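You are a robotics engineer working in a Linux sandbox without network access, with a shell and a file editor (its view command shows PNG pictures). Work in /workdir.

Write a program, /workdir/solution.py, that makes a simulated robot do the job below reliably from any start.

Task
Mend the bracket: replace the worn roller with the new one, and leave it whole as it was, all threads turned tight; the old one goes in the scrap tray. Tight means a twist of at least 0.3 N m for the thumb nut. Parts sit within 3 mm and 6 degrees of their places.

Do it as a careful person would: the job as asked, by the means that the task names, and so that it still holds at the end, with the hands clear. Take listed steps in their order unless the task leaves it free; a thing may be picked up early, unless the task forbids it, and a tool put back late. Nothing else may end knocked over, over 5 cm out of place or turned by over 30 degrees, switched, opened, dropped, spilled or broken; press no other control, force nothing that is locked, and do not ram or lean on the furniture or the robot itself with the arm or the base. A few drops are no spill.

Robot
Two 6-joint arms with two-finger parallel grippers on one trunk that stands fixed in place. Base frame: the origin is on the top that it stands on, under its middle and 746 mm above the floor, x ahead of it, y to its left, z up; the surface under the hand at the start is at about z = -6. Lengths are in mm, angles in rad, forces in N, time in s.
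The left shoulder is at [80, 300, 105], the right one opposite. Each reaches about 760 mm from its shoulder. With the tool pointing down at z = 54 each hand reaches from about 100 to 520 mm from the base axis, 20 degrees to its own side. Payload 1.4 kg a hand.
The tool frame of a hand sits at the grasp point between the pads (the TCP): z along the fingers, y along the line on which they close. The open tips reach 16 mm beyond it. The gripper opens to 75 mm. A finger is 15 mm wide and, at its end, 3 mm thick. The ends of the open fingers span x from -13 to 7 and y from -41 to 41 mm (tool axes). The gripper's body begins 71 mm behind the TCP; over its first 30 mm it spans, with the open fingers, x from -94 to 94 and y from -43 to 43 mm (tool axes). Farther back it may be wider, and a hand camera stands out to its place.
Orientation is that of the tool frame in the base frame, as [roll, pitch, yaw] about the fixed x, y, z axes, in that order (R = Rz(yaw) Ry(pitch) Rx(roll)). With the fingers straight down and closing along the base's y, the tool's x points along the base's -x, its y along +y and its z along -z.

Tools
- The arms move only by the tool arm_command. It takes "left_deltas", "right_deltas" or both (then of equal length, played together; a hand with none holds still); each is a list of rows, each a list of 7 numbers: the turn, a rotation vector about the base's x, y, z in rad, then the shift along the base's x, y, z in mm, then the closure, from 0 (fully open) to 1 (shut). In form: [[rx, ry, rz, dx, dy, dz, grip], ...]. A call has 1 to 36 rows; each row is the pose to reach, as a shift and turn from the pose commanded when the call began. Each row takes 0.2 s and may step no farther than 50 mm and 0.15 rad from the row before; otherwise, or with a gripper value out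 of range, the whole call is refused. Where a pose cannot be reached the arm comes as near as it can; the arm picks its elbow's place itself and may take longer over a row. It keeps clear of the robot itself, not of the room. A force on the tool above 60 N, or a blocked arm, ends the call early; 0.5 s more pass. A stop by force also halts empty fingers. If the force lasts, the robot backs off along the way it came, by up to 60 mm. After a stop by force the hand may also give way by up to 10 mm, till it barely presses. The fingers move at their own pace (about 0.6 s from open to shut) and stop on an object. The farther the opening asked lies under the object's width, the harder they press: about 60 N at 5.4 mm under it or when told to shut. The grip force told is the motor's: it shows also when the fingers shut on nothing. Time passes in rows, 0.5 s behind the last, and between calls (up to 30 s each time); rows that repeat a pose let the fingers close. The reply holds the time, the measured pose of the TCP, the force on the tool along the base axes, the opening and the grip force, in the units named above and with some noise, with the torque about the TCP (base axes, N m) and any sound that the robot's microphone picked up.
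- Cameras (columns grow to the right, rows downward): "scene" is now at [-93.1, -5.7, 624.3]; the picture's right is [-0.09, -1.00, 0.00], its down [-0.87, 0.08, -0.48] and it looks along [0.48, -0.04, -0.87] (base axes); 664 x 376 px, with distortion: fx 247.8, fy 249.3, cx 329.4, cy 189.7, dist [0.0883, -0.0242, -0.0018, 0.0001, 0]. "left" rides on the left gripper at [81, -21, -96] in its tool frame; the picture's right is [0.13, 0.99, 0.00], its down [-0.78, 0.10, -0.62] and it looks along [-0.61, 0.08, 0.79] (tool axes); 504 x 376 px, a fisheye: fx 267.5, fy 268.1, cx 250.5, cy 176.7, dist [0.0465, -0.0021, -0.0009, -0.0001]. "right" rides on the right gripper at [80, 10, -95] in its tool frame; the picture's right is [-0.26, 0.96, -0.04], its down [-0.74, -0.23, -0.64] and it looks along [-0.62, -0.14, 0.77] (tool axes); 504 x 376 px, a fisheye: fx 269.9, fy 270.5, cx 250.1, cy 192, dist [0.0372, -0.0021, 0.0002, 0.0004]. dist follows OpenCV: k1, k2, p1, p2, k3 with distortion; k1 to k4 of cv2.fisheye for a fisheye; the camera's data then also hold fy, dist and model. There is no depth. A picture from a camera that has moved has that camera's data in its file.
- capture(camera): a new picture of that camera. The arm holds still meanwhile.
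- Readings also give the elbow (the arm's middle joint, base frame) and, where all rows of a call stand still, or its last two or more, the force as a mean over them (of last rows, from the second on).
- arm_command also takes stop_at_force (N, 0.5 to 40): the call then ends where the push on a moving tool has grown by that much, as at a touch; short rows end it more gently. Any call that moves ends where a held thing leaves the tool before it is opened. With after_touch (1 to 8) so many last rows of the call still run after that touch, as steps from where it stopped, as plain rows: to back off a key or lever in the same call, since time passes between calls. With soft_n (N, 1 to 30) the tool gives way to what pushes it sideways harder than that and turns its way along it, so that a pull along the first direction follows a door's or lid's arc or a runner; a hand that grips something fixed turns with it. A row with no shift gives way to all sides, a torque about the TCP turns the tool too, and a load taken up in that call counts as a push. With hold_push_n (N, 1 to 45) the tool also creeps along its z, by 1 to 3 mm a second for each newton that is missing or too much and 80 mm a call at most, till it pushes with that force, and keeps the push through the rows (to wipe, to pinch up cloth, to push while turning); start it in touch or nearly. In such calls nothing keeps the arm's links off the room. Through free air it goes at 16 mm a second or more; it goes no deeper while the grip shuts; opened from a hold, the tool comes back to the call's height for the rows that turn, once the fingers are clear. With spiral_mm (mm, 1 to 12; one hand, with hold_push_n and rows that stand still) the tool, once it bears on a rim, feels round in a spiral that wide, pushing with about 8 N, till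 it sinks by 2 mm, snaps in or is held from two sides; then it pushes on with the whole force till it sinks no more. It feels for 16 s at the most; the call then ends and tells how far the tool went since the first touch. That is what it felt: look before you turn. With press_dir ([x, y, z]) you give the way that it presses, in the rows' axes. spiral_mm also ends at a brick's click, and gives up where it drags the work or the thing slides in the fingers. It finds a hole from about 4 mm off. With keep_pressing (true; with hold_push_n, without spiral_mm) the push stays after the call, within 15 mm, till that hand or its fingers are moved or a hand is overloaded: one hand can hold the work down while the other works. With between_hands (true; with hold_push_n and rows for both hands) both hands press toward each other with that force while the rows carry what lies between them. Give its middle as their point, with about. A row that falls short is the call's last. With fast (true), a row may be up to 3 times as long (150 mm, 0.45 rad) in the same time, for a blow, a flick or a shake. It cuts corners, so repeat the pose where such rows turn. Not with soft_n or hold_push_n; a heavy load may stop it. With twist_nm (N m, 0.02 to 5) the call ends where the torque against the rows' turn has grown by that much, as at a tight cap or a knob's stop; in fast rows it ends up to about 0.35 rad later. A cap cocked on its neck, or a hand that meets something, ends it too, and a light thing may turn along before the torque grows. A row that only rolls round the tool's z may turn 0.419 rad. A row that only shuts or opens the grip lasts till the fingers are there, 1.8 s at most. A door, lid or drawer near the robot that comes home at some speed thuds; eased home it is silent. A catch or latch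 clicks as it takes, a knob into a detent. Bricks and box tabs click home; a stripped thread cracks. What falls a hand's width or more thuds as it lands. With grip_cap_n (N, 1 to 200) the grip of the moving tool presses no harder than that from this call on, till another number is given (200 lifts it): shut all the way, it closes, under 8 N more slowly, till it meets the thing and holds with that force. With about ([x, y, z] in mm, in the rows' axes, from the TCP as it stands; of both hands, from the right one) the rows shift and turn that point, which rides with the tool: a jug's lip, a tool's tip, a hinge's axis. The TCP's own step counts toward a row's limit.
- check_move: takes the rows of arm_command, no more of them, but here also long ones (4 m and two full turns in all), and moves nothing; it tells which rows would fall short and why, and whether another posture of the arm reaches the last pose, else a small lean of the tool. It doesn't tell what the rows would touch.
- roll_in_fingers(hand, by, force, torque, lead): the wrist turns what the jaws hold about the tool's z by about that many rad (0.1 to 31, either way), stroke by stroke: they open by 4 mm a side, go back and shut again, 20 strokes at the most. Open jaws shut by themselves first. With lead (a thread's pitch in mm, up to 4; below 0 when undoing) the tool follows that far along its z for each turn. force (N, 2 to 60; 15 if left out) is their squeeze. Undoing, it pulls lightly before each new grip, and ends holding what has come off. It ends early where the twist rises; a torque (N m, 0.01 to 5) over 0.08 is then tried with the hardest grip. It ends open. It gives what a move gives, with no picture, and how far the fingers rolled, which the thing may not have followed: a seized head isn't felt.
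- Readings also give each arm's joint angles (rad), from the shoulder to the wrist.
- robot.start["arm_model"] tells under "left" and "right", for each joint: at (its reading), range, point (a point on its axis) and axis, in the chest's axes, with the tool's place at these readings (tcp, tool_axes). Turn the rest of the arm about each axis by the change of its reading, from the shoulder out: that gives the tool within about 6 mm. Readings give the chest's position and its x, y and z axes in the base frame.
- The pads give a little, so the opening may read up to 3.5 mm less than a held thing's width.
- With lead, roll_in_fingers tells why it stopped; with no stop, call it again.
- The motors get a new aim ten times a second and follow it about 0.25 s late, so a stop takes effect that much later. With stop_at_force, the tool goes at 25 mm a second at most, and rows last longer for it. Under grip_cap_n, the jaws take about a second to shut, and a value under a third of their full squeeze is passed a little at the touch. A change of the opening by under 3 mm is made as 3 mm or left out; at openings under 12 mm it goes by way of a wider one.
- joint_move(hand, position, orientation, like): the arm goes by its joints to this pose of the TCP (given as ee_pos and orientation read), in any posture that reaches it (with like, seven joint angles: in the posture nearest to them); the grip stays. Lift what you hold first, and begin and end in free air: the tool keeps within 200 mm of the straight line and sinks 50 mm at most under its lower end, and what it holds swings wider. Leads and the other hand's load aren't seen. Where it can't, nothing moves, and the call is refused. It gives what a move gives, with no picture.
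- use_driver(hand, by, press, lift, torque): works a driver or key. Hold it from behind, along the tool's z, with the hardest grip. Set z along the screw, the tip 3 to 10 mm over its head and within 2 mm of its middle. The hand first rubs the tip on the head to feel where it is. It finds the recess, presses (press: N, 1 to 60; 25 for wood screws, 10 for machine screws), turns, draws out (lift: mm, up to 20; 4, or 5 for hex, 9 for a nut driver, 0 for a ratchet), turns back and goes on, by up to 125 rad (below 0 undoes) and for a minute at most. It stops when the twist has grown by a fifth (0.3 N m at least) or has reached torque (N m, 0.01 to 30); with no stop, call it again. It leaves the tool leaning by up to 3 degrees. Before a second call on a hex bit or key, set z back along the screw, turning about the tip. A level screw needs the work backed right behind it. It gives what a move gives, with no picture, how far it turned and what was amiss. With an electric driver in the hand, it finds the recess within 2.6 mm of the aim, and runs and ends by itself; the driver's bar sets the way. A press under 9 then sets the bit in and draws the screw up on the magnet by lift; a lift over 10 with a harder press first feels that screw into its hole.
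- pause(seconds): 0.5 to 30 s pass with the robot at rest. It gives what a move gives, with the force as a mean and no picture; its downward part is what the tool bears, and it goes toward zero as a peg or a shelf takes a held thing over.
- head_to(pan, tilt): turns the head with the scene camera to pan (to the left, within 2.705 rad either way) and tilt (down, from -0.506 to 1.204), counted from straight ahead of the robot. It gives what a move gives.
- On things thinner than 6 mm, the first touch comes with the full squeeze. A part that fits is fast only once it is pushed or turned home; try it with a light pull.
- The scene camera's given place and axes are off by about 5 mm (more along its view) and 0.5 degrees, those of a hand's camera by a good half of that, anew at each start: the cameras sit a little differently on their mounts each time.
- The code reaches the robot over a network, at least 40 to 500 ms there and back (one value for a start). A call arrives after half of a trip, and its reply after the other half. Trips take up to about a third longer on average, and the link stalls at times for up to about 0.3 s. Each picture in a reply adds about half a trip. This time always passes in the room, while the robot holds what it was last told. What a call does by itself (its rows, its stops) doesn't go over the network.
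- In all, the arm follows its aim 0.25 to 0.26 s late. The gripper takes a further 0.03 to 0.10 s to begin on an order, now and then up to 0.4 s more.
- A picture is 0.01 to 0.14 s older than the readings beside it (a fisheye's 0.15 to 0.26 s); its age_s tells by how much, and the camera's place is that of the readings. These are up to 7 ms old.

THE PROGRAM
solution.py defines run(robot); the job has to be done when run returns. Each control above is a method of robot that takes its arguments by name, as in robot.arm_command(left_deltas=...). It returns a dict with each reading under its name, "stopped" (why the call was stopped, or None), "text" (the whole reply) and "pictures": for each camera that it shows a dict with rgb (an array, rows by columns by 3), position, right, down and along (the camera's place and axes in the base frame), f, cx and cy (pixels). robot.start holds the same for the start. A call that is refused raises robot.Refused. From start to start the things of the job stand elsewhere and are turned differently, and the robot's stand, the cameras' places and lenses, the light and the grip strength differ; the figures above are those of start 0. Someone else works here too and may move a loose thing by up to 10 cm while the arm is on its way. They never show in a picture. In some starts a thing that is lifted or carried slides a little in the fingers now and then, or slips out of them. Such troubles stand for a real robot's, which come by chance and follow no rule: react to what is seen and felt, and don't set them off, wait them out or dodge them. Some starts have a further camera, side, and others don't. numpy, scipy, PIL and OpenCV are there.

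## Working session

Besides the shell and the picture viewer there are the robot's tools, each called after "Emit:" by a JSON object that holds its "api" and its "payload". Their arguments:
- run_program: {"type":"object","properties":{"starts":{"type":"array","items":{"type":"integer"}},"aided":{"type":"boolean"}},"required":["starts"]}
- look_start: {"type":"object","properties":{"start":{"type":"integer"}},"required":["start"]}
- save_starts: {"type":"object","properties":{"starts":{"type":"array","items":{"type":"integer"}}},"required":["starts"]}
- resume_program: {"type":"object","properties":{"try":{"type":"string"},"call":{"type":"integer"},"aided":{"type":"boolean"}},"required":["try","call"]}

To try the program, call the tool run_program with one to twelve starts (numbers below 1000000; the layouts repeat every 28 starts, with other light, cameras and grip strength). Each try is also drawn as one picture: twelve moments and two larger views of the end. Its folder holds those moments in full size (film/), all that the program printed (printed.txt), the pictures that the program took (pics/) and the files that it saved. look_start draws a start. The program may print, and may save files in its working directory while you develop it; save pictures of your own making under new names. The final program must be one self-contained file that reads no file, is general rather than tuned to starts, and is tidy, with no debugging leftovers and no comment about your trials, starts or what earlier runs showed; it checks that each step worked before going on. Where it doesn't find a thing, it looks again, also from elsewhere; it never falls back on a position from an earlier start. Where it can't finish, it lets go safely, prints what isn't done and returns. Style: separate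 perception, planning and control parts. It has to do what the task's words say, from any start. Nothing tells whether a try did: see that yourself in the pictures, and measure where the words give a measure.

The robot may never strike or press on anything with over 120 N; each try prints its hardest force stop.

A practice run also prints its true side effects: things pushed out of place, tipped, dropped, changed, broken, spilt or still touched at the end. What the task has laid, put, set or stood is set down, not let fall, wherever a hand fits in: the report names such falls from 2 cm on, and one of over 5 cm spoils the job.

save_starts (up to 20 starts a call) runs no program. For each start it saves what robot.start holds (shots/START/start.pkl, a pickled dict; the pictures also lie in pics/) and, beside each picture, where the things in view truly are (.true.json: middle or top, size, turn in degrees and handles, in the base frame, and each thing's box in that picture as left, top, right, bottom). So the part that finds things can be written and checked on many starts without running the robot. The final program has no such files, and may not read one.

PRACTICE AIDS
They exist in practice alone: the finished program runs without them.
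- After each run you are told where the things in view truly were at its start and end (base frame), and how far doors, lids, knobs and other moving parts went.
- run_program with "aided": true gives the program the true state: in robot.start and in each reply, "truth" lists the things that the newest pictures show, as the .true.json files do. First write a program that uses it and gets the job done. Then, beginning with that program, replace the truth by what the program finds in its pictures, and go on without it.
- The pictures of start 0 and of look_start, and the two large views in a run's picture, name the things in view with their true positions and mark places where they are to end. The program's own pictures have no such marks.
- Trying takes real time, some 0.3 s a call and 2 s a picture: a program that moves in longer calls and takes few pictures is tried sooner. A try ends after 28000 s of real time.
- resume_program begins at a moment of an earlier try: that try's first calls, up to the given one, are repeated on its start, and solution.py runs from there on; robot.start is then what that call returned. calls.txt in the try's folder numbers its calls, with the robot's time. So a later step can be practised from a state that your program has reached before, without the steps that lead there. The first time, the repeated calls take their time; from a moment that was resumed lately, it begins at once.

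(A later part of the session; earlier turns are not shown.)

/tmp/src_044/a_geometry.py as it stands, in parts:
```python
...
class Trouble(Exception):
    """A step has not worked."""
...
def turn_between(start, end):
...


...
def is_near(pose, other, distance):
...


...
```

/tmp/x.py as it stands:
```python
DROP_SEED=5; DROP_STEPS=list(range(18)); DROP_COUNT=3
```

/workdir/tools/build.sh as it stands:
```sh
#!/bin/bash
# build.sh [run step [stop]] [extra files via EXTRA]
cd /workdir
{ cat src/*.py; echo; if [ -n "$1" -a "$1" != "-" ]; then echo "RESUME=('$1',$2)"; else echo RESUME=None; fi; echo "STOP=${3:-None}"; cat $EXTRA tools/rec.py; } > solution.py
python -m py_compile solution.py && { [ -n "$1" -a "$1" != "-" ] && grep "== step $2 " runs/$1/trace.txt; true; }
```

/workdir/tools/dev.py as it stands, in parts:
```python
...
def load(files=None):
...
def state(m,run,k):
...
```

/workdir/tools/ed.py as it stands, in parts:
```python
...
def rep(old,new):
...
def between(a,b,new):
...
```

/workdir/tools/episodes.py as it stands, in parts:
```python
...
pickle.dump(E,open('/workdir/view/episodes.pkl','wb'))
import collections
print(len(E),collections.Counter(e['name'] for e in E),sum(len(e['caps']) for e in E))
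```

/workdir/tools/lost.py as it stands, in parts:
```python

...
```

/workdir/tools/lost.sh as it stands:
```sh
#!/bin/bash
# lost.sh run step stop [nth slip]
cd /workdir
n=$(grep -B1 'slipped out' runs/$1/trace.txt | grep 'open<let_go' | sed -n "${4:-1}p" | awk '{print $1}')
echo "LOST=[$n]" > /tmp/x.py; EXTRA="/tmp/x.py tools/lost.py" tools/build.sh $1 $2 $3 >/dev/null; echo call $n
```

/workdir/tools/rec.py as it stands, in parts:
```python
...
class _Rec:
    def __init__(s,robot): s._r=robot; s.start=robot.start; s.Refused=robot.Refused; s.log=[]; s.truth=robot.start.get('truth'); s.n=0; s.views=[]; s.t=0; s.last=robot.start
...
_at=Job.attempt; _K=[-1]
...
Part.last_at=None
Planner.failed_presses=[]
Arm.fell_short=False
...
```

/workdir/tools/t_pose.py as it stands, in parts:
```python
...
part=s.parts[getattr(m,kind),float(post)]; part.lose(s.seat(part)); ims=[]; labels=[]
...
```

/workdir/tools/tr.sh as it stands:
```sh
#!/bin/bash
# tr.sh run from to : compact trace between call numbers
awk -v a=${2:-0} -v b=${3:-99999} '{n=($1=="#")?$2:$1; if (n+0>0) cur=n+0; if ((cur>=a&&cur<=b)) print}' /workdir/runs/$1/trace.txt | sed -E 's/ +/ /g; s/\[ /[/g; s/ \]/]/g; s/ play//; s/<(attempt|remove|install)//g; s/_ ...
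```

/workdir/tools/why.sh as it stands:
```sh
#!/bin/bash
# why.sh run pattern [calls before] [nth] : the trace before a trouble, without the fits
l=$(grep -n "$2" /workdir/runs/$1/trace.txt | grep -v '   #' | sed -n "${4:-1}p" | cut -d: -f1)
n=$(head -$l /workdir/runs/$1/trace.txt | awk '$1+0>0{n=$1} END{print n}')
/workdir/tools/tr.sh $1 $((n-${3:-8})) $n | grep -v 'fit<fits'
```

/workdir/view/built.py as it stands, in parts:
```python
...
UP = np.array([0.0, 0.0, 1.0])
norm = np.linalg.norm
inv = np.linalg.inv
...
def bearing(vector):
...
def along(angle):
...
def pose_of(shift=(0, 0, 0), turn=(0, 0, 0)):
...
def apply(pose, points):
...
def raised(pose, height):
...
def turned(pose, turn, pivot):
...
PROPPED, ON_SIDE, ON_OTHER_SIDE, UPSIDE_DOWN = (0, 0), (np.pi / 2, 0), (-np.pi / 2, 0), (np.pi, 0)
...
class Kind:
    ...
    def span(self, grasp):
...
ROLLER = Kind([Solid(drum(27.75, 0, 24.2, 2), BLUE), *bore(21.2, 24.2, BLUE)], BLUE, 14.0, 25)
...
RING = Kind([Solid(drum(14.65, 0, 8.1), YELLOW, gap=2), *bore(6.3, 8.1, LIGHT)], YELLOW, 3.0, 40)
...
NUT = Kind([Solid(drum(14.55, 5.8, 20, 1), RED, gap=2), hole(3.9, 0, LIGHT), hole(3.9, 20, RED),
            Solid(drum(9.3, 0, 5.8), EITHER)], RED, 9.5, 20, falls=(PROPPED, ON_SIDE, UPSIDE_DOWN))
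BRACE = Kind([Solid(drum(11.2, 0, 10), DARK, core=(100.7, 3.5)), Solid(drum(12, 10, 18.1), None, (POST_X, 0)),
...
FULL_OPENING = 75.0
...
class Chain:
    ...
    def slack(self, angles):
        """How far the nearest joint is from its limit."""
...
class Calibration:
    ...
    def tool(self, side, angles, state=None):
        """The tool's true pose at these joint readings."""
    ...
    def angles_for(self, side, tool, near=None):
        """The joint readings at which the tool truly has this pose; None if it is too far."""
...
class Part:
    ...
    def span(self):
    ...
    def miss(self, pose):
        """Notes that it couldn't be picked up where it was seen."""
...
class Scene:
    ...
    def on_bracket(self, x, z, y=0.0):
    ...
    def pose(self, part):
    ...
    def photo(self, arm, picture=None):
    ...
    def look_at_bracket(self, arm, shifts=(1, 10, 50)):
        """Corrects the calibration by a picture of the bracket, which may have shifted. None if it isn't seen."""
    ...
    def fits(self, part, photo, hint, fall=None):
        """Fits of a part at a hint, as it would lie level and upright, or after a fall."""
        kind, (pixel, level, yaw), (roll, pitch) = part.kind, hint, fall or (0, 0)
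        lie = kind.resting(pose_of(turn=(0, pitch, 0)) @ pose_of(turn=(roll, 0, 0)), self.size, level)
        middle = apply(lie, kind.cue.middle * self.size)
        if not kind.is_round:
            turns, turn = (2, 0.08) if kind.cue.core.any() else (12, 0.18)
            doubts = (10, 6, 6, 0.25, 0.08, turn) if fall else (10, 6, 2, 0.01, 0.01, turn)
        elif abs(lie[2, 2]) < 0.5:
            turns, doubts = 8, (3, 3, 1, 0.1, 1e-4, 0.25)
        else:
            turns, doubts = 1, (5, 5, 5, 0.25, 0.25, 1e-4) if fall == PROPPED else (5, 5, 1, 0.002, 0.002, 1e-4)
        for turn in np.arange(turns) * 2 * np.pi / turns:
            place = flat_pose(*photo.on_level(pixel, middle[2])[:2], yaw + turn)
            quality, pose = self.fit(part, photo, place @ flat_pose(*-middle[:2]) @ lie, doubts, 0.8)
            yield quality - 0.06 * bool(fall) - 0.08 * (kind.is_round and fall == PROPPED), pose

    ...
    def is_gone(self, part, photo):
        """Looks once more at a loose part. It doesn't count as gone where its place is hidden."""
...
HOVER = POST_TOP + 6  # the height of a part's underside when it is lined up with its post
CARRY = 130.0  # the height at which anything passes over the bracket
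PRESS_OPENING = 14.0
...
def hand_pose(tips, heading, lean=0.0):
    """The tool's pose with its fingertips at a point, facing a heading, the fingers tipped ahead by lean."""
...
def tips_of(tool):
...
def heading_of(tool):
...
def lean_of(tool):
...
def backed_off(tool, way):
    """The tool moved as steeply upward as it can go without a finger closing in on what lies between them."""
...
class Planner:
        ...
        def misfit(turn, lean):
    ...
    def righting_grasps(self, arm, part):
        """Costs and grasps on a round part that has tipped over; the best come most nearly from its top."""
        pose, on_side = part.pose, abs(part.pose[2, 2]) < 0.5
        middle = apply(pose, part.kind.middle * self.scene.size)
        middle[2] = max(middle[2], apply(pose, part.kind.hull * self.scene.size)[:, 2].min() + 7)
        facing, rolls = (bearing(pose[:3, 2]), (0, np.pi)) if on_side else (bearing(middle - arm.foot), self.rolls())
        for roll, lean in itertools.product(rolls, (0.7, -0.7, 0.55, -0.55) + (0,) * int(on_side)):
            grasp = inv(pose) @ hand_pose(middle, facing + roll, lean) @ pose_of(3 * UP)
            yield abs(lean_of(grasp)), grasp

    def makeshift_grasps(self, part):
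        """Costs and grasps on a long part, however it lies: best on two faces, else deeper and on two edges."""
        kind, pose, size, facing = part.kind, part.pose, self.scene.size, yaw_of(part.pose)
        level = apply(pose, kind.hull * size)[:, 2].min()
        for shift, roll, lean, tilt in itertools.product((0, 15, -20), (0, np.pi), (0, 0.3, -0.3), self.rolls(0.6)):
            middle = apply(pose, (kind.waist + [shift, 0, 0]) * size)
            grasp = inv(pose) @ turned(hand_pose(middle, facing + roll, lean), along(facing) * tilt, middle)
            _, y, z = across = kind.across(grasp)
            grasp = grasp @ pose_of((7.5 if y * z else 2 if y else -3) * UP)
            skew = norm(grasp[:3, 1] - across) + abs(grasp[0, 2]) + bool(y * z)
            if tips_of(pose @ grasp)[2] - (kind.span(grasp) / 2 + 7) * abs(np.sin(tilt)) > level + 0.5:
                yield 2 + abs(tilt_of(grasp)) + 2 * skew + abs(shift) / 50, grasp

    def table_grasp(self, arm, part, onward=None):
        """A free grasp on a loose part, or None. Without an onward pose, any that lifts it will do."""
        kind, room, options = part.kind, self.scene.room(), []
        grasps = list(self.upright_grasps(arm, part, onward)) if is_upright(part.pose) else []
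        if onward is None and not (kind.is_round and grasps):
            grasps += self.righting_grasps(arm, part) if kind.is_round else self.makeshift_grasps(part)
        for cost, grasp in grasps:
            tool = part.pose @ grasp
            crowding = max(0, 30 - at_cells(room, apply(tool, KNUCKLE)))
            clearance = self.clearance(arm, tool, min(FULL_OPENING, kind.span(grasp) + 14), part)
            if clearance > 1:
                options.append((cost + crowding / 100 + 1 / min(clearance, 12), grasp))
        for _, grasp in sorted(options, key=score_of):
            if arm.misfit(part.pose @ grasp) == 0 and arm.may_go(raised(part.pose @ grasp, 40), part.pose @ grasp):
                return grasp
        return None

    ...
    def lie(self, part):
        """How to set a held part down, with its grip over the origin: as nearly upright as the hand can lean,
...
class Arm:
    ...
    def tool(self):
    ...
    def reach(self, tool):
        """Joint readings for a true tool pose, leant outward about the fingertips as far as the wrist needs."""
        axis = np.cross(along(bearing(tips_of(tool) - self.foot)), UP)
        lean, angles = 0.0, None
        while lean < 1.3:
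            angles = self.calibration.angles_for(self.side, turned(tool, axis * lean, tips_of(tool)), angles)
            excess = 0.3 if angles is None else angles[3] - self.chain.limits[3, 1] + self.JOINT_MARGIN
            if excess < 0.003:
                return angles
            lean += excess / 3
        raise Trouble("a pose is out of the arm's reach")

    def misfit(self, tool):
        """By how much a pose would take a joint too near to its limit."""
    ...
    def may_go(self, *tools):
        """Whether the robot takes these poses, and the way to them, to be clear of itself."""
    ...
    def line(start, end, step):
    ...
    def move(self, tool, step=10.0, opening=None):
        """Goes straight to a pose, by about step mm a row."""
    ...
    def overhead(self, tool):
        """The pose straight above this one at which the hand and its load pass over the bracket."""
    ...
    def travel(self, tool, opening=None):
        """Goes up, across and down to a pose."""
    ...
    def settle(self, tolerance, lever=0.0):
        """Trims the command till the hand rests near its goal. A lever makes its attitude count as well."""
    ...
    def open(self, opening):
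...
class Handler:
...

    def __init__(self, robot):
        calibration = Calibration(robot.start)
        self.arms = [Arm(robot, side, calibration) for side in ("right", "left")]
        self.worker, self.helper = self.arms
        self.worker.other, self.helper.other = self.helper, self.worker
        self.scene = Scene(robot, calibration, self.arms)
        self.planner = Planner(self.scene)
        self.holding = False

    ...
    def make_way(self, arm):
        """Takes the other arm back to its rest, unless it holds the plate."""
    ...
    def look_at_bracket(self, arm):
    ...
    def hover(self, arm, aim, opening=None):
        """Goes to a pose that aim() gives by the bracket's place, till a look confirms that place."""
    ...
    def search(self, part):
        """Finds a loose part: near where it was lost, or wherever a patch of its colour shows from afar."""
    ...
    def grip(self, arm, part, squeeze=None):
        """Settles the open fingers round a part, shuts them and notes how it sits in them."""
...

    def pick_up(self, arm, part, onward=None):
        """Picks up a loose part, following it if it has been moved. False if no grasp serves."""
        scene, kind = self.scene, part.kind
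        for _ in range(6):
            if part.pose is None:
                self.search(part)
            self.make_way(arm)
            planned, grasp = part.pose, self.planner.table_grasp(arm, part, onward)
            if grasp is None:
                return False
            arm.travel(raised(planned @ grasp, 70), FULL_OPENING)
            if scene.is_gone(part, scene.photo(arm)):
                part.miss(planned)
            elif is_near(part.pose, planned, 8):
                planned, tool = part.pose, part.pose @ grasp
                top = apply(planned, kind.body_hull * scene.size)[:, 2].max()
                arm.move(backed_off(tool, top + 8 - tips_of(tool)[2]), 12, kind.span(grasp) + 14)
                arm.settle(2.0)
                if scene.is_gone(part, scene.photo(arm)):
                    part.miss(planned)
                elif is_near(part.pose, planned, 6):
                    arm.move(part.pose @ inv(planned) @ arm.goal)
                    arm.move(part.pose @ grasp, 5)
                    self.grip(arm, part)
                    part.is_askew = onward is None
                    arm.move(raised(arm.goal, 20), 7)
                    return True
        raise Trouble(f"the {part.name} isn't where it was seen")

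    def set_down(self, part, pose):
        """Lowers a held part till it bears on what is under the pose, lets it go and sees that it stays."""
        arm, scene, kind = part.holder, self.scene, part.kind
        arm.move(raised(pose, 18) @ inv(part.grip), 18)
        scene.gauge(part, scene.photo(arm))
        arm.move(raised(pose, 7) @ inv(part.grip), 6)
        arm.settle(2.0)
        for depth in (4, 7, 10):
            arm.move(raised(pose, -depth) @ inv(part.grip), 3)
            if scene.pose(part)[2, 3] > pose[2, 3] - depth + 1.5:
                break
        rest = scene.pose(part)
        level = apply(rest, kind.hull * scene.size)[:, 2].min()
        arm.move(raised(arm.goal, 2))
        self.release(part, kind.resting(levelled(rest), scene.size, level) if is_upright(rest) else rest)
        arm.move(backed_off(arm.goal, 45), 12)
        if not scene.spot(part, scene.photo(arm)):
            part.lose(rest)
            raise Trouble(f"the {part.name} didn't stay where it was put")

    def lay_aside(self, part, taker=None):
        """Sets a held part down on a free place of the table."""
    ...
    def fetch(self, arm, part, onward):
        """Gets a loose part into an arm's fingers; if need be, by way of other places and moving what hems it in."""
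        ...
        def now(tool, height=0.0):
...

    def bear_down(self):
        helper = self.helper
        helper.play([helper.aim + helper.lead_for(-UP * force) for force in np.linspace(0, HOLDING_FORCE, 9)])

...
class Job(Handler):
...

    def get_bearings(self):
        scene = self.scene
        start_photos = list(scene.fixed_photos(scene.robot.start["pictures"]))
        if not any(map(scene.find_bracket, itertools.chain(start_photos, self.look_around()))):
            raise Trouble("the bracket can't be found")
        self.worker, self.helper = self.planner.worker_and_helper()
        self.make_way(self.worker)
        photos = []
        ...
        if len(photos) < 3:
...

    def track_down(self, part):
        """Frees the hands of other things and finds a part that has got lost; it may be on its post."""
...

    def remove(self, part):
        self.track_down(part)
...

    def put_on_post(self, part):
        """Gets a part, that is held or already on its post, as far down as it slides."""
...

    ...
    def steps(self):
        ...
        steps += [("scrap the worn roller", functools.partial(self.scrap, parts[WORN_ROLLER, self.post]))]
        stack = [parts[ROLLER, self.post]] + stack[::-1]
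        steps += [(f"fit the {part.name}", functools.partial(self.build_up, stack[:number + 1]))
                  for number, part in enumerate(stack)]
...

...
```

View /workdir/view/a.png

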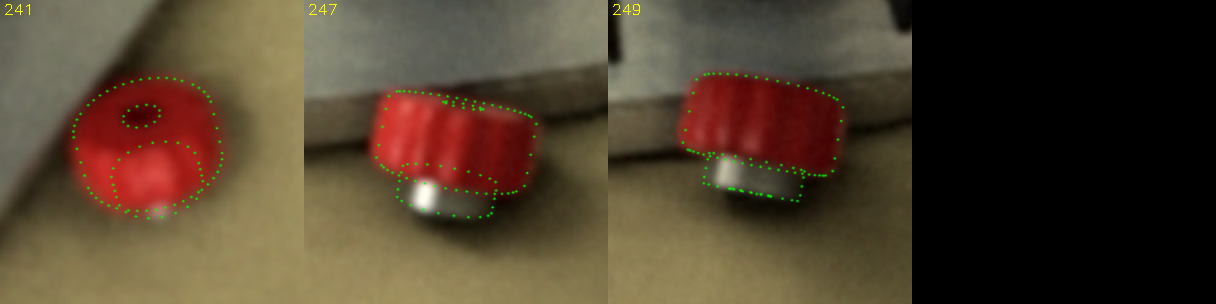

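```bash
cd /workdir; cat src/a_geometry.py | sed -n 14,109p; grep -n "def angles_for" -A22 src/e_calib.py; cat tools/ed.py
```

```text
from scipy import ndimage
from scipy.spatial.distance import cdist
from scipy.spatial.transform import Rotation

# ======================================================================================
# Geometry
# ======================================================================================

UP = np.array([0.0, 0.0, 1.0])
norm = np.linalg.norm
inv = np.linalg.inv


class Trouble(Exception):
    """A step has not worked."""


def score_of(option):
    return option[0]


def wrap(angle):
    return (angle + np.pi) % (2 * np.pi) - np.pi


def bearing(vector):
    return np.arctan2(vector[1], vector[0])


def along(angle):
    return np.array([np.cos(angle), np.sin(angle), 0.0])


def rotation(vector):
    return cv2.Rodrigues(np.asarray(vector, float))[0]


def pose_of(shift=(0, 0, 0), turn=(0, 0, 0)):
    pose = np.eye(4)
    pose[:3, :3], pose[:3, 3] = rotation(turn), shift
    return pose


def flat_pose(x, y, yaw=0.0, z=0.0):
    return pose_of((x, y, z), (0, 0, yaw))


def nudge(six):
    return pose_of(six[:3], six[3:])


def six_of(pose):
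    return np.r_[pose[:3, 3], Rotation.from_matrix(pose[:3, :3]).as_rotvec()]


def apply(pose, points):
    return np.asarray(points, float) @ pose[:3, :3].T + pose[:3, 3]


def raised(pose, height):
    return pose_of(UP * height) @ pose


def turned(pose, turn, pivot):
    return pose_of(pivot, turn) @ pose_of(-pivot) @ pose


def turn_between(start, end):
    return Rotation.from_matrix(end[:3, :3] @ start[:3, :3].T).as_rotvec()


def yaw_of(pose):
    return bearing(pose[:3, 0])


def is_upright(pose):
    return pose[2, 2] > 0.9


def levelled(pose):
    return flat_pose(*pose[:2, 3], yaw_of(pose), pose[2, 3])


def is_near(pose, other, distance):
    return norm((pose - other)[:3, 3]) < distance and norm(turn_between(pose, other)) < 0.3


def jacobian(function, x, step=1e-5):
    here = function(x)
    return np.stack([(function(x + step * e) - here) / step for e in np.eye(len(x))], -1)


def spread(*sigmas):
    return np.diag(np.square(np.array(sigmas, float)))


129:    def angles_for(self, side, tool, near=None):
130-        """The joint readings at which the tool truly has this pose; None if it is too far."""
131-        bent = self.chains[side].inverse(inv(nudge(self.state[self.slots[side, "base"]])) @ tool, near)
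132-        if bent is None:
133-            return None
134-        angles = bent - self._errors(side, bent, self.state)
135-        return bent - self._errors(side, angles, self.state)
136-
137-    def sensitivity(self, side, angles):
138-        """How the bracket seems to move in the hand's camera with the state."""
139-        def seen(state):
140-            pose = inv(self.camera(side, angles, state)) @ flat_pose(*state[self.slots["bracket"]])
141-            pose[:3, 3] *= self.size / state[self.slots["size"][0]]
142-            return pose
143-        back = inv(seen(self.state))
144-        change = jacobian(lambda state: back @ seen(state), self.state)
145-        return change[[0, 1, 2, 2, 0, 1], [3, 3, 3, 1, 2, 0]]
146-
147-    def learn(self, sensitivity, match):
148-        """Takes in a match of the bracket."""
149-        shared = self.doubt @ sensitivity.T
150-        gain = shared @ inv(np.eye(6) + match.information @ sensitivity @ shared)
151-        self.state = self.state + gain @ match.pull
import glob
def rep(old,new):
    hits=[(p,open(p).read()) for p in sorted(glob.glob('/workdir/src/*.py'))]
    hits=[(p,s) for p,s in hits if old in s]
    assert len(hits)==1 and hits[0][1].count(old)==1,(len(hits),old)
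    open(hits[0][0],'w').write(hits[0][1].replace(old,new))
def between(a,b,new):
    "replaces from a up to (not including) b"
    hits=[(p,open(p).read()) for p in sorted(glob.glob('/workdir/src/*.py'))]
    hits=[(p,s) for p,s in hits if a in s]
    assert len(hits)==1 and hits[0][1].count(a)==1,(len(hits),a)
    p,s=hits[0]; i=s.index(a); k=s.index(b,i+1) if b else len(s)
    open(p,'w').write(s[:i]+new+s[k:])
```

```bash
cd /workdir; cat > /tmp/t252.py <<'EOF'
import sys; sys.path.insert(0,'/workdir/tools')
from dev import *
import traceback
m=load(); j=state(m,'043_start252',2); a=j.worker; p=a.load
print('tips',m.tips_of(a.goal)-a.foot,'head',m.heading_of(a.goal),'lean',m.lean_of(a.goal),'angles',a.angles, 'grasp lean',m.lean_of(m.inv(p.grip)))
print(a.chain.limits.T)
for t in a.line(a.goal,a.overhead(a.goal),20):
    an=a.calibration.angles_for(a.side,t)
    try: r=a.reach(t)
    except m.Trouble: r=None
    print(m.tips_of(t)[2].round(),an,r)
EOF
python /tmp/t252.py
```

```text
tips [139.44 -18.32  24.7 ] head -1.3541891621313071 lean -0.7186484653987502 angles [-0.8   0.33  2.26  1.18  1.16  0.5 ] grasp lean 2.436717007803471
[[-2.58 -1.54  0.03 -1.54  0.03 -2.06]
 [ 3.02  2.06  3.05  1.54  3.11  2.06]]
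44.0 [-0.79  0.26  2.22  1.31  1.16  0.5 ] [-0.79  0.26  2.22  1.31  1.16  0.5 ]
64.0 [-0.79  0.21  2.18  1.39  1.16  0.5 ] [-0.79  0.21  2.18  1.39  1.16  0.5 ]
83.0 [-0.79  0.17  2.14  1.47  1.16  0.51] [-0.79  0.17  2.14  1.47  1.16  0.51]
103.0 [-0.79  0.14  2.09  1.55  1.16  0.51] [-0.82  0.08  2.13  1.51  1.12  0.44]
123.0 [-0.79  0.11  2.04  1.63  1.16  0.51] [-0.92 -0.1   2.17  1.51  1.    0.22]
142.0 [-0.79  0.09  1.98  1.71  1.16  0.51] None
```

```bash
cd /workdir; cat > /tmp/t_reach.py <<'EOF'
import sys; sys.path.insert(0,'/workdir/tools')
from dev import *
import itertools
m=load(); j=state(m,'043_start252',2); a=j.worker
def reach2(self,tool,mode):
    out=m.along(m.bearing(m.tips_of(tool)-self.foot))
    axis=np.cross(out,m.UP) if mode==0 else np.cross(tool[:3,2],out) if mode==1 else np.cross(tool[:3,2],out-0.5*m.UP)
    axis/=m.norm(axis)
    lean,angles=0.0,None
    while lean<1.3:
        angles=self.calibration.angles_for(self.side,m.turned(tool,axis*lean,m.tips_of(tool)),angles)
        excess=0.3 if angles is None else angles[3]-self.chain.limits[3,1]+self.JOINT_MARGIN
        if excess<0.003: return lean,angles
        lean+=excess/3
    return None
for mode in (0,1,2):
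    print(mode,[reach2(a,t,mode) for t in a.line(a.goal,a.overhead(a.goal),20)][-2:])
for r in (100,120,140,160,180,210):
  for mode in (0,1,2):
    bad=n=0
    for lean,roll in itertools.product((0,0.3,-0.3,0.55,-0.55,0.7,-0.7),(0,0.6,1.2,1.6)):
        low=m.hand_pose(a.foot+m.along(0)*r+m.UP*8,roll,lean)
        if a.misfit(low)>0: continue
        n+=1; res=reach2(a,m.raised(low,135),mode); bad+= res is None or a.chain.slack(res[1])<0
    print(r,mode,n,bad)
EOF
python /tmp/t_reach.py
```

```text
0 [(np.float64(0.4121116919247886), array([-0.92, -0.1 ,  2.17,  1.51,  1.  ,  0.22])), None]
1 [(np.float64(0.36153292625712197), array([-1.  , -0.12,  2.22,  1.51,  0.99,  0.41])), None]
2 [(np.float64(0.2954356892230747), array([-0.92, -0.14,  2.17,  1.51,  1.07,  0.5 ])), (np.float64(0.5467500977076023), array([-1.05, -0.36,  2.22,  1.51,  0.98,  0.47]))]
100 0 24 14
100 1 24 12
100 2 24 11
120 0 26 7
120 1 26 8
120 2 26 6
140 0 27 6
140 1 27 5
140 2 27 1
160 0 27 2
160 1 27 0
160 2 27 0
180 0 27 0
180 1 27 0
180 2 27 0
210 0 26 0
210 1 26 0
210 2 26 0
```

```bash
cd /workdir; cat > /tmp/e.py <<'EOF'
import sys; sys.path.insert(0,'/workdir/tools')
from ed import *
rep("""        axis = np.cross(along(bearing(tips_of(tool) - self.foot)), UP)
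        lean, angles = 0.0, None
""","""        axis = np.cross(tool[:3, 2], along(bearing(tips_of(tool) - self.foot)) - UP / 2)
        axis, lean, angles = axis / norm(axis), 0.0, None
""")
rep("""            if arm.misfit(part.pose @ grasp) == 0 and arm.may_go(raised(part.pose @ grasp, 40), part.pose @ grasp):
                return grasp
""","""            tool = part.pose @ grasp
            if arm.misfit(tool) == 0 and arm.may_go(raised(tool, 40), tool, raised(tool, CARRY + 5)):
                return grasp
""")
between("        pose, on_side = part.pose, abs(part.pose[2, 2]) < 0.5","    def makeshift_grasps","""        pose, is_tilted = part.pose, abs(part.pose[2, 2]) < 0.95
        middle = apply(pose, part.kind.middle * self.scene.size)
        middle[2] = max(middle[2], apply(pose, part.kind.hull * self.scene.size)[:, 2].min() + 7)
        facing, rolls = (bearing(pose[:3, 2]), (0, np.pi)) if is_tilted else (bearing(middle - arm.foot), self.rolls())
        for roll, lean in itertools.product(rolls, (0.7, -0.7, 0.55, -0.55) + (0.3, -0.3, 0) * int(is_tilted)):
            grasp = inv(pose) @ hand_pose(middle, facing + roll, lean) @ pose_of(3 * UP)
            yield abs(lean_of(grasp)), grasp

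""")
rep("RED, 9.5, 20, falls=(PROPPED, ON_SIDE, UPSIDE_DOWN))","RED, 9.5, 20, falls=(PROPPED, (0.72, 0), ON_SIDE, UPSIDE_DOWN))")
rep("        elif abs(lie[2, 2]) < 0.5:","        elif abs(lie[2, 2]) < 0.9:")
EOF
python /tmp/e.py; python tools/t_pose.py 043_start254 1 NUT 95 259 262 265 269 271;  grep -n 'DROP\|While' runs/043_start250/trace.txt | cut -c1-150 | head -24; W=170 tools/why.sh 043_start250 "falls short" 14 1 | grep -v ' match ' | tail -30
```

```text
259 True mid [ 381.5 -347.    14.2] tilt 49 to 34
     0.66 mid [ 381.5 -347.    14.2] tilt 49 to 34 (3, 3, 1, 0.1, 0.0001, 0.25)
     0.57 mid [158.3 -86.1  54.8] tilt 91 to -166 (3, 3, 1, 0.1, 0.0001, 0.25)
     0.55 mid [156.8 -85.2  54.9] tilt 80 to 167 (3, 3, 1, 0.1, 0.0001, 0.25)
     0.5 mid [ 389.9 -351.7   13.9] tilt 87 to 103 (3, 3, 1, 0.1, 0.0001, 0.25)
262 True mid [ 388.5 -349.3   14.7] tilt 40 to -54
     0.9 mid [ 388.5 -349.3   14.7] tilt 40 to -54 (3, 3, 1, 0.1, 0.0001, 0.25)
     0.9 mid [ 388.  -349.6   14.6] tilt 39 to -52 (3, 3, 1, 0.1, 0.0001, 0.25)
     0.89 mid [ 388.5 -349.5   14.6] tilt 40 to -55 (3, 3, 1, 0.1, 0.0001, 0.25)
     0.81 mid [ 388.8 -349.2   13.4] tilt 99 to 142 (3, 3, 1, 0.1, 0.0001, 0.25)
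265 True mid [ 388.1 -352.9   14.7] tilt 40 to -55
     0.95 mid [ 388.1 -352.9   14.7] tilt 40 to -55 (4, 4, 0.5, 0.05, 0.05, 0.05)
269 True mid [ 387.7 -349.6   14.6] tilt 41 to -56
     1.03 mid [ 387.7 -349.6   14.6] tilt 41 to -56 (4, 4, 0.5, 0.05, 0.05, 0.05)
271 True mid [ 389.3 -349.2   14.8] tilt 40 to -56
     0.97 mid [ 389.3 -349.2   14.8] tilt 40 to -56 (4, 4, 0.5, 0.05, 0.05, 0.05)
426:DROP 8 worn roller [-204. -110.  144.]
428:While trying to scrap the worn roller: the worn roller slipped out of the fingers
771:DROP 10 retaining ring [-76. -20. 133.]
773:While trying to fit the retaining ring: the retaining ring slipped out of the fingers
869:While trying to fit the retaining ring: the retaining ring doesn't snap on this way up
876:While trying to fit the retaining ring: the right arm falls short of its goal
885:While trying to fit the retaining ring: the right arm falls short of its goal
892:While trying to fit the retaining ring: something is in the right hand's way
901:While trying to fit the retaining ring: the right arm falls short of its goal
907:While trying to fit the retaining ring: something is in the right hand's way
914:While trying to fit the retaining ring: the right arm falls short of its goal
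 590 [travel<_dropping<lay_aside] r tips [-23.6 -107.6 134.] F [2.1, 1.6, 1.4] Tz 0.01 g 37.1 o 27.4 part [-23.6 -107.2 131.2]
 592 [move<set_down<lay_aside] r tips [-23.7 -107.7 21.6] F [1.0, 0.7, 0.9] Tz -0.02 g 36.5 o 27.4 part [-23.8 -107.3 18.8]
 593 gauge True r tips [-23.8 -107.9 21.8] F [1.0, 0.7, 0.9] Tz -0.02 g 36.5 o 27.4 part [-23.7 -106.5 18.4]
 594 [move<set_down<lay_aside] r tips [-24.4 -109. 11.2] F [0.1, -0.8, 0.8] Tz -0.01 g 37.5 o 27.4 part [-24.4 -107.6 7.8]
 595 [move<set_down<lay_aside] r tips [-23.7 -108.9 2.5] F [0.1, 0.6, 3.7] Tz -0.02 g 37.6 o 27.4 part [-23.6 -107.5 -0.9]
 596 [move<set_down<lay_aside] r tips [-23.8 -108.9 2.6] F [1.3, 1.0, 1.7] Tz 0.03 g 37.1 o 27.4 part [-23.8 -107.5 -0.8]
 597 [open<let_go<release] r tips [-23.8 -108.9 2.6] F [0.2, -0.2, 0.1] Tz 0.0 g 0.0 o 41.2
 598 [move<set_down<lay_aside] r tips [-23.4 -111.1 45.4] F [-0.2, 0.7, -1.0] Tz 0.04 g 0.0 o 41.2
 599 spot retaining ring True [264.5 -221.7 -1.5]
While trying to fit the retaining ring: the retaining ring doesn't snap on this way up
 601 [move<travel<_dropping] r tips [-22.9 -109.9 128.4] F [-0.8, -0.2, -1.2] Tz 0.03 g 0.0 o 41.2
 # 602 arm_command ["right hand out of reach, approached as far as the arm can: row 11 (row 11: the arm would meet the robot's body; short by 12.0 mm and 0.0 rad)"]
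 602 [travel<_dropping<pick_up] r tips [-23.4 -105.4 86.5] F [-1.4, -0.3, -1.0] Tz 0.01 g 0.1 o 75.0
 # 603 arm_command ["right hand out of reach, approached as far as the arm can: row 1 (row 1: the arm would meet the robot's body; short by 8.0 mm and 0.0 rad)"]
 603 [settle<travel<_dropping] r tips [-23.3 -105.4 86.5] F [1.2, -0.7, 1.2] Tz -0.01 g 0.0 o 75.0
 604 [settle<travel<_dropping] r tips [-23.8 -104.2 106.5] F [0.4, -1.0, -1.2] Tz -0.02 g 0.1 o 75.0
While trying to fit the retaining ring: the right arm falls short of its goal
```

```bash
cd /workdir; sed -i 's/failed_presses/failed_poses/g' src/*.py; cat > /tmp/e.py <<'EOF'
import sys; sys.path.insert(0,'/workdir/tools')
from ed import *
rep("""            if arm.misfit(tool) == 0 and arm.may_go(raised(tool, 40), tool, raised(tool, CARRY + 5)):
""","""            if arm.misfit(tool) == 0 and arm.may_go(*(raised(tool, rise) for rise in np.linspace(CARRY + 5, 0, 5))):
""")
rep("""                options.append((cost + crowding / 100 + 1 / min(clearance, 12), grasp))
""","""                cost += sum(max(0, 1 - norm(turn_between(tool, failed)) - norm((tool - failed)[:3, 3]) / 50)
                            for failed in self.failed_poses)
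                options.append((cost + crowding / 100 + 1 / min(clearance, 12), grasp))
""")
between("    def pick_up(self, arm, part, onward=None):","    def set_down(",'''    def close_in_on(self, arm, part, grasp):
        """Puts the open fingers round a loose part, looking twice on the way. False if it lies elsewhere by then."""
        scene, kind, planned = self.scene, part.kind, part.pose

        def has_stayed(tolerance):
            if scene.is_gone(part, scene.photo(arm)):
                part.miss(planned)
            return part.pose is not None and is_near(part.pose, planned, tolerance)
        arm.travel(raised(planned @ grasp, 70), FULL_OPENING)
        if not has_stayed(8):
            return False
        planned, tool = part.pose, part.pose @ grasp
        top = apply(planned, kind.body_hull * scene.size)[:, 2].max()
        arm.move(backed_off(tool, top + 8 - tips_of(tool)[2]), 12, kind.span(grasp) + 14)
        arm.settle(2.0)
        if not has_stayed(6):
            return False
        arm.move(part.pose @ inv(planned) @ arm.goal)
        arm.move(part.pose @ grasp, 5)
        return True

    def pick_up(self, arm, part, onward=None):
        """Picks up a loose part, following it if it has been moved. False if no grasp serves."""
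        for _ in range(6):
            if part.pose is None:
                self.search(part)
            self.make_way(arm)
            grasp = self.planner.table_grasp(arm, part, onward)
            if grasp is None:
                return False
            with self.planner.trying(part.pose @ grasp):
                if not self.close_in_on(arm, part, grasp):
                    continue
                self.grip(arm, part)
            part.is_askew = onward is None
            arm.move(raised(arm.goal, 20), 7)
            return True
        raise Trouble(f"the {part.name} isn't where it was seen")

''')
between("        self.planner.failed_poses.append(press)","    def bear_down",'''        with self.planner.trying(press):
            self.make_way(helper)
            self.hover(helper, lambda: now(pose_of(-100 * press[:3, 2] * [1, 1, 0]) @ press, CARRY), FULL_OPENING)
            helper.move(now(press, CARRY), 20, PRESS_OPENING)
            helper.move(now(press, 25), 15)
            self.look_at_bracket(helper)
            helper.move(now(press, 8), 6)
            helper.settle(2.0)
            if not self.worker.may_go(*map(now, tools)):
                raise Trouble("the hands would be in each other's way")
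            helper.move(now(press, -3), 3)
        return way

''')
rep("""        self.failed_poses = []

""",'''        self.failed_poses = []

    @contextlib.contextmanager
    def trying(self, tool):
        """Notes a pose of a hand if it leads to trouble, so that the next plan prefers another."""
        self.failed_poses.append(tool)
        yield
        self.failed_poses.pop()

''')
between("    def remove(self, part):","    def put_on_post",'''    def remove(self, part, patience=3):
        """Takes a part off and lays it aside. If it falls, it is looked for only so many times for now."""
        self.strays[part] += self.scene.pose(part) is None
        if self.strays[part] > patience:
            return
        self.track_down(part)
        if part.rise is not None:
            {NUT: self.unscrew, RING: self.pull_off_ring}.get(part.kind, self.take_off)(part)
        elif not part.holder:
            self.fetch(self.worker, part, self.scene.on_bracket(part.post, HOVER))
        self.lay_aside(part)
        del self.strays[part]

    def gather(self):
        """Gets back the parts that fell where the rest of the bracket hid them or hemmed them in."""
        for part in list(self.strays):
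            self.remove(part, np.inf)

''')
rep('''    def get_bearings(self):
''','''    def __init__(self, robot):
        super().__init__(robot)
        self.post, self.strays = None, collections.Counter()

    def get_bearings(self):
''')
rep("""        stack = [parts[ROLLER, self.post]] + stack[::-1]
""","""        steps += [("gather fallen parts", self.gather)]
        stack = [parts[ROLLER, self.post]] + stack[::-1]
""")
EOF
python /tmp/e.py; head -14 src/a_geometry.py; cat tools/rec.py
```

```text
"""Replaces the worn roller of a dryer roller bracket.

Lengths are in mm and angles in rad. The world frame lies close to the robot's base frame, with the
table top at z = 0. Poses are 4 x 4 matrices.
"""
import contextlib
import copy
import functools
import itertools
import re

import cv2
import numpy as np
from scipy import ndimage


# ---- development only: records every call, traces, checkpoints
import pickle as _pickle, time as _time, traceback as _tb, sys as _sys
_T0=_time.time()
class _Rec:
    def __init__(s,robot): s._r=robot; s.start=robot.start; s.Refused=robot.Refused; s.log=[]; s.truth=robot.start.get('truth'); s.n=0; s.views=[]; s.t=0; s.last=robot.start
    def __getattr__(s,name):
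        def call(**kw):
            t=_time.time(); s.n+=1
            if t-_T0>7000: print('CUT OFF'); raise SystemExit
            r=getattr(s._r,name)(**kw); q=dict(r); s.truth=r.get('truth',s.truth); s.t=r.get('time',s.t); s.last=r if 'left_opening' in r else s.last
            q['pictures']={k:{**p,'rgb':cv2.imencode('.png',p['rgb'])[1]} for k,p in r.get('pictures',{}).items()}
            for p in r.get('pictures',{}).values(): p['n']=s.n
            s.log.append((name,kw,q,_time.time()-t,s.n))
            ex=[l[:230] for l in r['text'].split('\n') if not l.startswith(('left_','right_','time','chest','head','taken','stops so far','every row is in')) and 'joints allow' not in l]
            if ex: print('   #',s.n,name,ex)
            return r
        return call
_G=globals(); _J=[None]; _R=[None]
class _P(_pickle.Pickler):
    def persistent_id(s,o):
        if isinstance(o,_Rec): return 'robot'
        if isinstance(o,(Kind,type)):
            for k,v in _G.items():
                if v is o and (isinstance(o,Kind) or o.__module__==Kind.__module__): return k
class _U(_pickle.Unpickler):
    def persistent_load(s,k): return _R[0] if k=='robot' else _G[k]
def _st(a):
    sc=_J[0].scene; B=inv(sc.calibration.bracket); T=B@a.tool; e=six_of(inv(a.goal@TO_TIPS)@a.tool@TO_TIPS)*[1,1,1,1e3,1e3,1e3]
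    t=f"{a.side[0]} tips {(tips_of(T)/sc.size).round(1)} err {e.round(1)} F {_R[0].last.get(a.side+'_ft_force')} Tz {a.twist} g {_R[0].last.get(a.side+'_grip_force')} o {a.opening}"
    if a.load: P=B@sc.pose(a.load); t+=f" part {(apply(P,[(x*sc.size,0,0) for x in a.load.kind.holes])/sc.size).round(1).ravel()}"
    return t
def _trace(cls,name,after):
    f=getattr(cls,name)
    def g(*a,**k):
        r=f(*a,**k); t=after(r,*a,**k)
        if t: print(f' {_R[0].n} {name}',t)
        return r
    setattr(cls,name,g)
def _caller():
    f=_sys._getframe(); out=[]
    while f and len(out)<3:
        if f.f_code.co_name not in('g','<lambda>','_caller','follow','<genexpr>'): out.append(f.f_code.co_name)
        f=f.f_back
    return '<'.join(out)
_pi=Photo.__init__
def _init(s,picture,camera): _pi(s,picture,camera); s.n=picture.get('n',0)
Photo.__init__=_init
def _m(m,ph,model,size,doubt,others=(),good=1):
    mo=model[0][1]@nudge(m.offset)@inv(model[0][1])
    _R[0].views.append(dict(n=ph.n,tag=_caller(),camera=ph.camera,pose=mo@model[0][1],size=size,pts=ph.edges([(q,mo@p) for q,p in model],size,others)[0],blocked=np.packbits(ph.blocked)))
    return f"[{_caller()}] n={m.count} q={m.quality:.2f} {(m.offset*[1,1,1,57,57,57]).round(1)}"
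_trace(Photo,'match',_m)
_trace(Arm,'play',lambda r,a,*x,**k:f'[{_caller()}] '+_st(a))
_trace(Scene,'gauge',lambda r,s,part,ph:f'{r} '+_st(part.holder))
_trace(Scene,'spot',lambda r,s,part,ph,**k:f'{part.name} {r} '+(str(part.pose[:3,3].round(1)) if r else ''))
_at=Job.attempt; _K=[-1]
def _attempt(s,words,action):
    _J[0]=s; R=_R[0]
    if _K[0]<RESUME[1] if RESUME else False: _K[0]+=1; return True
    if STOP is not None and _K[0]>=STOP: raise SystemExit
    print(f'== step {_K[0]} {words} call {R.n} t {R.t} size {s.scene.size:.4f} bracket',s.scene.calibration.state[-3:]*[1,1,57.3]); _P(open(f'state{_K[0]}.pkl','wb')).dump((R.n,R.start,s.__dict__)); _K[0]+=1
    return _at(s,words,action)
Job.attempt=_attempt
_ji=Job.__init__
def _jinit(s,robot):
    if not RESUME: return _ji(s,robot)
    robot.n,robot.start,d=_U(open(f'/workdir/runs/{RESUME[0]}/state{RESUME[1]}.pkl','rb')).load(); _ji(s,robot); s.__dict__.update(d); s.arms[0].other,s.arms[1].other=s.arms[::-1]
Job.__init__=_jinit
_run=run
def run(robot):
    np.set_printoptions(precision=2,suppress=True,linewidth=250)
    R=_R[0]=_Rec(robot); t=_time.time(); out=_sys.stdout; _sys.stdout=open('trace.txt','w',buffering=1)
    try: _run(R)
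    except SystemExit: pass
    except Exception: print('CRASH',_tb.format_exc().replace('\n','\nCRASH '))
    finally:
        _sys.stdout=out; L=open('trace.txt').read().split('\n')
        print('\n'.join(l[:200] for l in L if l and not l.startswith((' ','==')))[-900:]); print([l[:60] for l in L if l.startswith('==')][-1:])
        _pickle.dump((R.start,R.log),open('log.pkl','wb')); _pickle.dump(R.views,open('views.pkl','wb')); print('real',round(_time.time()-t),'cpu',round(_time.process_time()))
Arm.sounds=""
Handler.holding=False
Part.is_askew=False
Part.last_at=None
Planner.failed_presses=[]
Arm.fell_short=False
Arm.twist=0
Arm.aim_is_unsure=False
Part.misses=[]
Scene.shaded=np.zeros(GRID.shape[:2],bool)
```

```bash
cd /workdir; cat > /tmp/e.py <<'EOF'
import sys; sys.path.insert(0,'/workdir/tools')
from ed import *
rep("import contextlib\n","import collections\nimport contextlib\n")
between("    def remove(self, part, patience=3):","    def gather(",'''    def remove(self, part, patience=3):
        """Takes a part off and lays it aside. If it falls, only so many tries are made to get it back for now."""
        self.strays[part] += part.rise is None
        if self.strays[part] > patience:
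            return part.misses.clear()
        self.track_down(part)
        if part.rise is None and not part.holder:
            self.fetch(self.worker, part, self.scene.on_bracket(part.post, HOVER))
        del self.strays[part]
        if not part.holder:
            {NUT: self.unscrew, RING: self.pull_off_ring}.get(part.kind, self.take_off)(part)
        self.lay_aside(part)

''')
s=open('/workdir/tools/rec.py').read()
s=s.replace("""    if _K[0]<RESUME[1] if RESUME else False: _K[0]+=1; return True
""","""    if words.startswith('gather'):
        if RESUME and _K[0]<=RESUME[1]: return True
        print(f'== gather call {R.n}'); return _at(s,words,action)
    if _K[0]<RESUME[1] if RESUME else False: _K[0]+=1; return True
""").replace("Planner.failed_presses=[]","Planner.failed_poses=[]")
open('/workdir/tools/rec.py','w').write(s)
s=open('/workdir/tools/dev.py').read().replace('failed_presses','failed_poses'); open('/workdir/tools/dev.py','w').write(s)
EOF
python /tmp/e.py; python tools/unused.py; n=$(grep -B1 'slipped out' runs/043_start247/trace.txt | head -3); echo "LOST=[320]" > /tmp/x.py; EXTRA="/tmp/x.py tools/lost.py" tools/build.sh 043_start247 1 9
```

```text
unused ['_', 'run']
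2460 lines; long: []
== step 1 take off the thumb nut call 182 t 350.9 size 0.9696 bracket [ 411.33   70.27 -110.44]
```

Emit:
{"api": "resume_program", "payload": {"try": "043_start247", "call": 320}}

```text
start 247: the program ran to its end; ended at 1014 s after 278 calls; force stops 0; side effects: none; picture: runs/045_start247/film.png
truly, at the start (base frame, mm): bracket plate middle [415.0, 70.0, 50.0], turned -110.0 degrees; new roller middle [554.0, -207.0, 9.0], turned -25.0 degrees; roller middle [382.0, -16.0, 32.0], turned -110.0 degrees; nylon spacer middle [447.0, 157.0, 58.0], turned -110.0 degrees; nylon spacer middle [382.0, -16.0, 58.0], turned -110.0 degrees; axle brace middle [415.0, 70.0, 73.0], turned -110.0 degrees; idler arm middle [432.0, 118.0, 90.0], turned -110.0 degrees; damping bush middle [447.0, 157.0, 86.0], turned -110.0 degrees; damping bush middle [382.0, -16.0, 86.0], turned -110.0 degrees; retaining ring middle [447.0, 157.0, 48.0], turned -110.0 degrees; retaining ring middle [382.0, -16.0, 48.0], turned -110.0 degrees; thumb nut middle [447.0, 157.0, 100.0], turned -110.0 degrees; thumb nut middle [382.0, -16.0, 103.0], turned -73.0 degrees; worn roller middle [447.0, 157.0, 32.0], turned -110.0 degrees; scrap top [426.0, 345.0, 1.0], turned -80.0 degrees; scrap tray middle [426.0, 345.0, 11.0], turned -80.0 degrees
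truly, at the end (base frame, mm): bracket plate middle [414.0, 70.0, 50.0], turned -110.0 degrees; new roller middle [554.0, -207.0, 9.0], turned -25.0 degrees; roller middle [383.0, -16.0, 32.0], turned -110.0 degrees; nylon spacer middle [268.0, 270.0, 3.0], turned -162.0 degrees; nylon spacer middle [383.0, -16.0, 58.0], turned -110.0 degrees; axle brace middle [256.0, 426.0, 6.0], turned -175.0 degrees; idler arm middle [263.0, 364.0, 14.0], turned -177.0 degrees; damping bush middle [280.0, 316.0, 2.0], turned -91.0 degrees; damping bush middle [305.0, 244.0, 2.0], turned -80.0 degrees; retaining ring middle [329.0, 172.0, 1.0], turned -167.0 degrees; retaining ring middle [382.0, -16.0, 48.0], turned -110.0 degrees; thumb nut middle [328.0, 292.0, 7.0], turned -11.0 degrees; thumb nut middle [352.0, 233.0, 7.0], turned -173.0 degrees; worn roller middle [434.0, 348.0, 13.0], turned -83.0 degrees; scrap top [426.0, 345.0, 1.0], turned -80.0 degrees; scrap tray middle [426.0, 345.0, 11.0], turned -80.0 degrees
While trying to take off the thumb nut: the thumb nut is out of reach
['== gather call 598']
real 377 cpu 28
```

```bash
cd /workdir; for r in 255 252 254; do grep -B2 'slipped out' runs/043_start$r/trace.txt | head -3 | cut -c1-100; done; grep -B1 'slipped out' runs/043_start250/trace.txt | cut -c1-100; tools/lost.sh 043_start255 1 2
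```

```text
DROP 1 thumb nut [ 76. -33. 148.]
 225 play [open<let_go<_command] r tips [ 79.6 -32.7 153.4] err [ 1.  -0.   0.1  0.   0.   5. ] F [1
While trying to take off the thumb nut: the thumb nut slipped out of the fingers
   # 240 arm_command ['stopped in row 7 (right hand): the held thing left the tool; the commanded po
 241 play [open<let_go<_command] r tips [125.9 -36.1 162.8] err [ 0.1  0.  -0.   1.   0.1 -2. ] F [-
While trying to take off the thumb nut: the thumb nut slipped out of the fingers
DROP 1 thumb nut [106.   2. 148.]
 252 play [open<let_go<_command] r tips [114.8   1.7 159.2] err [-0.1  0.  -0.  -0.  -1.  -0. ] F [0
While trying to take off the thumb nut: the thumb nut slipped out of the fingers
 424 play [open<let_go<_command] r tips [-206.6 -110.3  145.1] err [ 0.9 -0.2  0.7 -0.   2.   0. ] F
While trying to scrap the worn roller: the worn roller slipped out of the fingers
--
 518 play [open<let_go<_command] r tips [-76.7 -20.  135.3] err [-0.3  0.3 -0.5 -5.3  3.8 -7. ] F [-
While trying to fit the retaining ring: the retaining ring slipped out of the fingers
call 225
```

```bash
cd /workdir; W=120 tools/tr.sh 043_start255 225 229 | grep -v match; W=120 tools/tr.sh 043_start252 241 245 | grep -v match;  echo "LOST=[225]; HELD=1" > /tmp/x.py; EXTRA="/tmp/x.py tools/lost.py" tools/build.sh 043_start255 1 2
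```

```text
 225 [open<let_go<_command] r tips [79.6 -32.7 153.4] F [1.7, 0.2, -0.3] Tz 0.01 g 0.1 o 40.9
While trying to take off the thumb nut: the thumb nut slipped out of the fingers
 241 [open<let_go<_command] r tips [125.9 -36.1 162.8] F [-1.4, 0.3, 0.2] Tz -0.01 g 0.0 o 41.4
While trying to take off the thumb nut: the thumb nut slipped out of the fingers
 242 [travel<_dropping<go_to_rest] l tips [-131.3 44. 126.1] F [-0.4, 0.9, -0.2] Tz 0.0 g 0.0 o 13.8
 243 [travel<_dropping<go_to_rest] l tips [-443.2 88.6 193.5] F [0.3, -0.4, 0.2] Tz 0.0 g 0.1 o 74.7
 244 [travel<_dropping<hover] r tips [125.9 -36. 162.7] F [0.4, -0.3, -0.8] Tz -0.03 g 0.1 o 41.4
 245 [travel<_dropping<hover] r tips [97. -0.3 137.5] F [-0.3, 0.4, 0.1] Tz 0.04 g 0.0 o 75.0
== step 1 take off the thumb nut call 140 t 288.0 size 0.9600 bracket [ 343.72 -182.43  -37.41]
```

Emit:
{"api": "resume_program", "payload": {"try": "043_start255", "call": 225}}

```text
start 255: the program ran to its end; ended at 618 s after 93 calls; force stops 0; side effects: none; picture: runs/046_start255/film.png
truly, at the start (base frame, mm): bracket plate middle [349.0, -181.0, 47.0], turned -37.0 degrees; new roller middle [448.0, -408.0, 6.0], turned 22.0 degrees; roller middle [421.0, -236.0, 29.0], turned -37.0 degrees; nylon spacer middle [276.0, -126.0, 54.0], turned -37.0 degrees; axle brace middle [349.0, -181.0, 69.0], turned -37.0 degrees; idler arm middle [309.0, -151.0, 87.0], turned -37.0 degrees; damping bush middle [276.0, -126.0, 82.0], turned -37.0 degrees; damping bush middle [421.0, -236.0, 82.0], turned -37.0 degrees; retaining ring middle [276.0, -126.0, 45.0], turned -37.0 degrees; retaining ring middle [421.0, -236.0, 45.0], turned -37.0 degrees; thumb nut middle [276.0, -126.0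, 96.0], turned -37.0 degrees; thumb nut middle [421.0, -236.0, 98.0], turned 107.0 degrees; worn roller middle [276.0, -126.0, 29.0], turned -37.0 degrees; scrap top [454.0, 196.0, -1.0], turned -77.0 degrees; scrap tray middle [454.0, 196.0, 9.0], turned -77.0 degrees; leaflet middle [663.0, -222.0, 121.0], turned -75.0 degrees
truly, at the end (base frame, mm): bracket plate middle [348.0, -181.0, 47.0], turned -37.0 degrees; new roller middle [448.0, -408.0, 6.0], turned 22.0 degrees; roller middle [421.0, -236.0, 29.0], turned -37.0 degrees; nylon spacer middle [421.0, -236.0, 54.0], turned -37.0 degrees; axle brace middle [349.0, -181.0, 69.0], turned -37.0 degrees; idler arm middle [309.0, -151.0, 87.0], turned -37.0 degrees; damping bush middle [276.0, -126.0, 82.0], turned -37.0 degrees; damping bush middle [421.0, -235.0, 82.0], turned -37.0 degrees; retaining ring middle [276.0, -126.0, 45.0], turned -37.0 degrees; retaining ring middle [421.0, -236.0, 45.0], turned -37.0 degrees; thumb nut middle [278.0, -314.0, 4.0], turned -29.0 degrees; thumb nut middle [341.0, -304.0, 4.0], turned 5.0 degrees; worn roller middle [276.0, -126.0, 29.0], turned -37.0 degrees; scrap top [454.0, 196.0, -1.0], turned -77.0 degrees; scrap tray middle [454.0, 196.0, 9.0], turned -77.0 degrees; leaflet middle [663.0, -222.0, 121.0], turned -75.0 degrees
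While trying to take off the thumb nut: the thumb nut is out of reach
['== step 1 take off the thumb nut call 140 t 0 size 0.9600 br']
real 176 cpu 18
```

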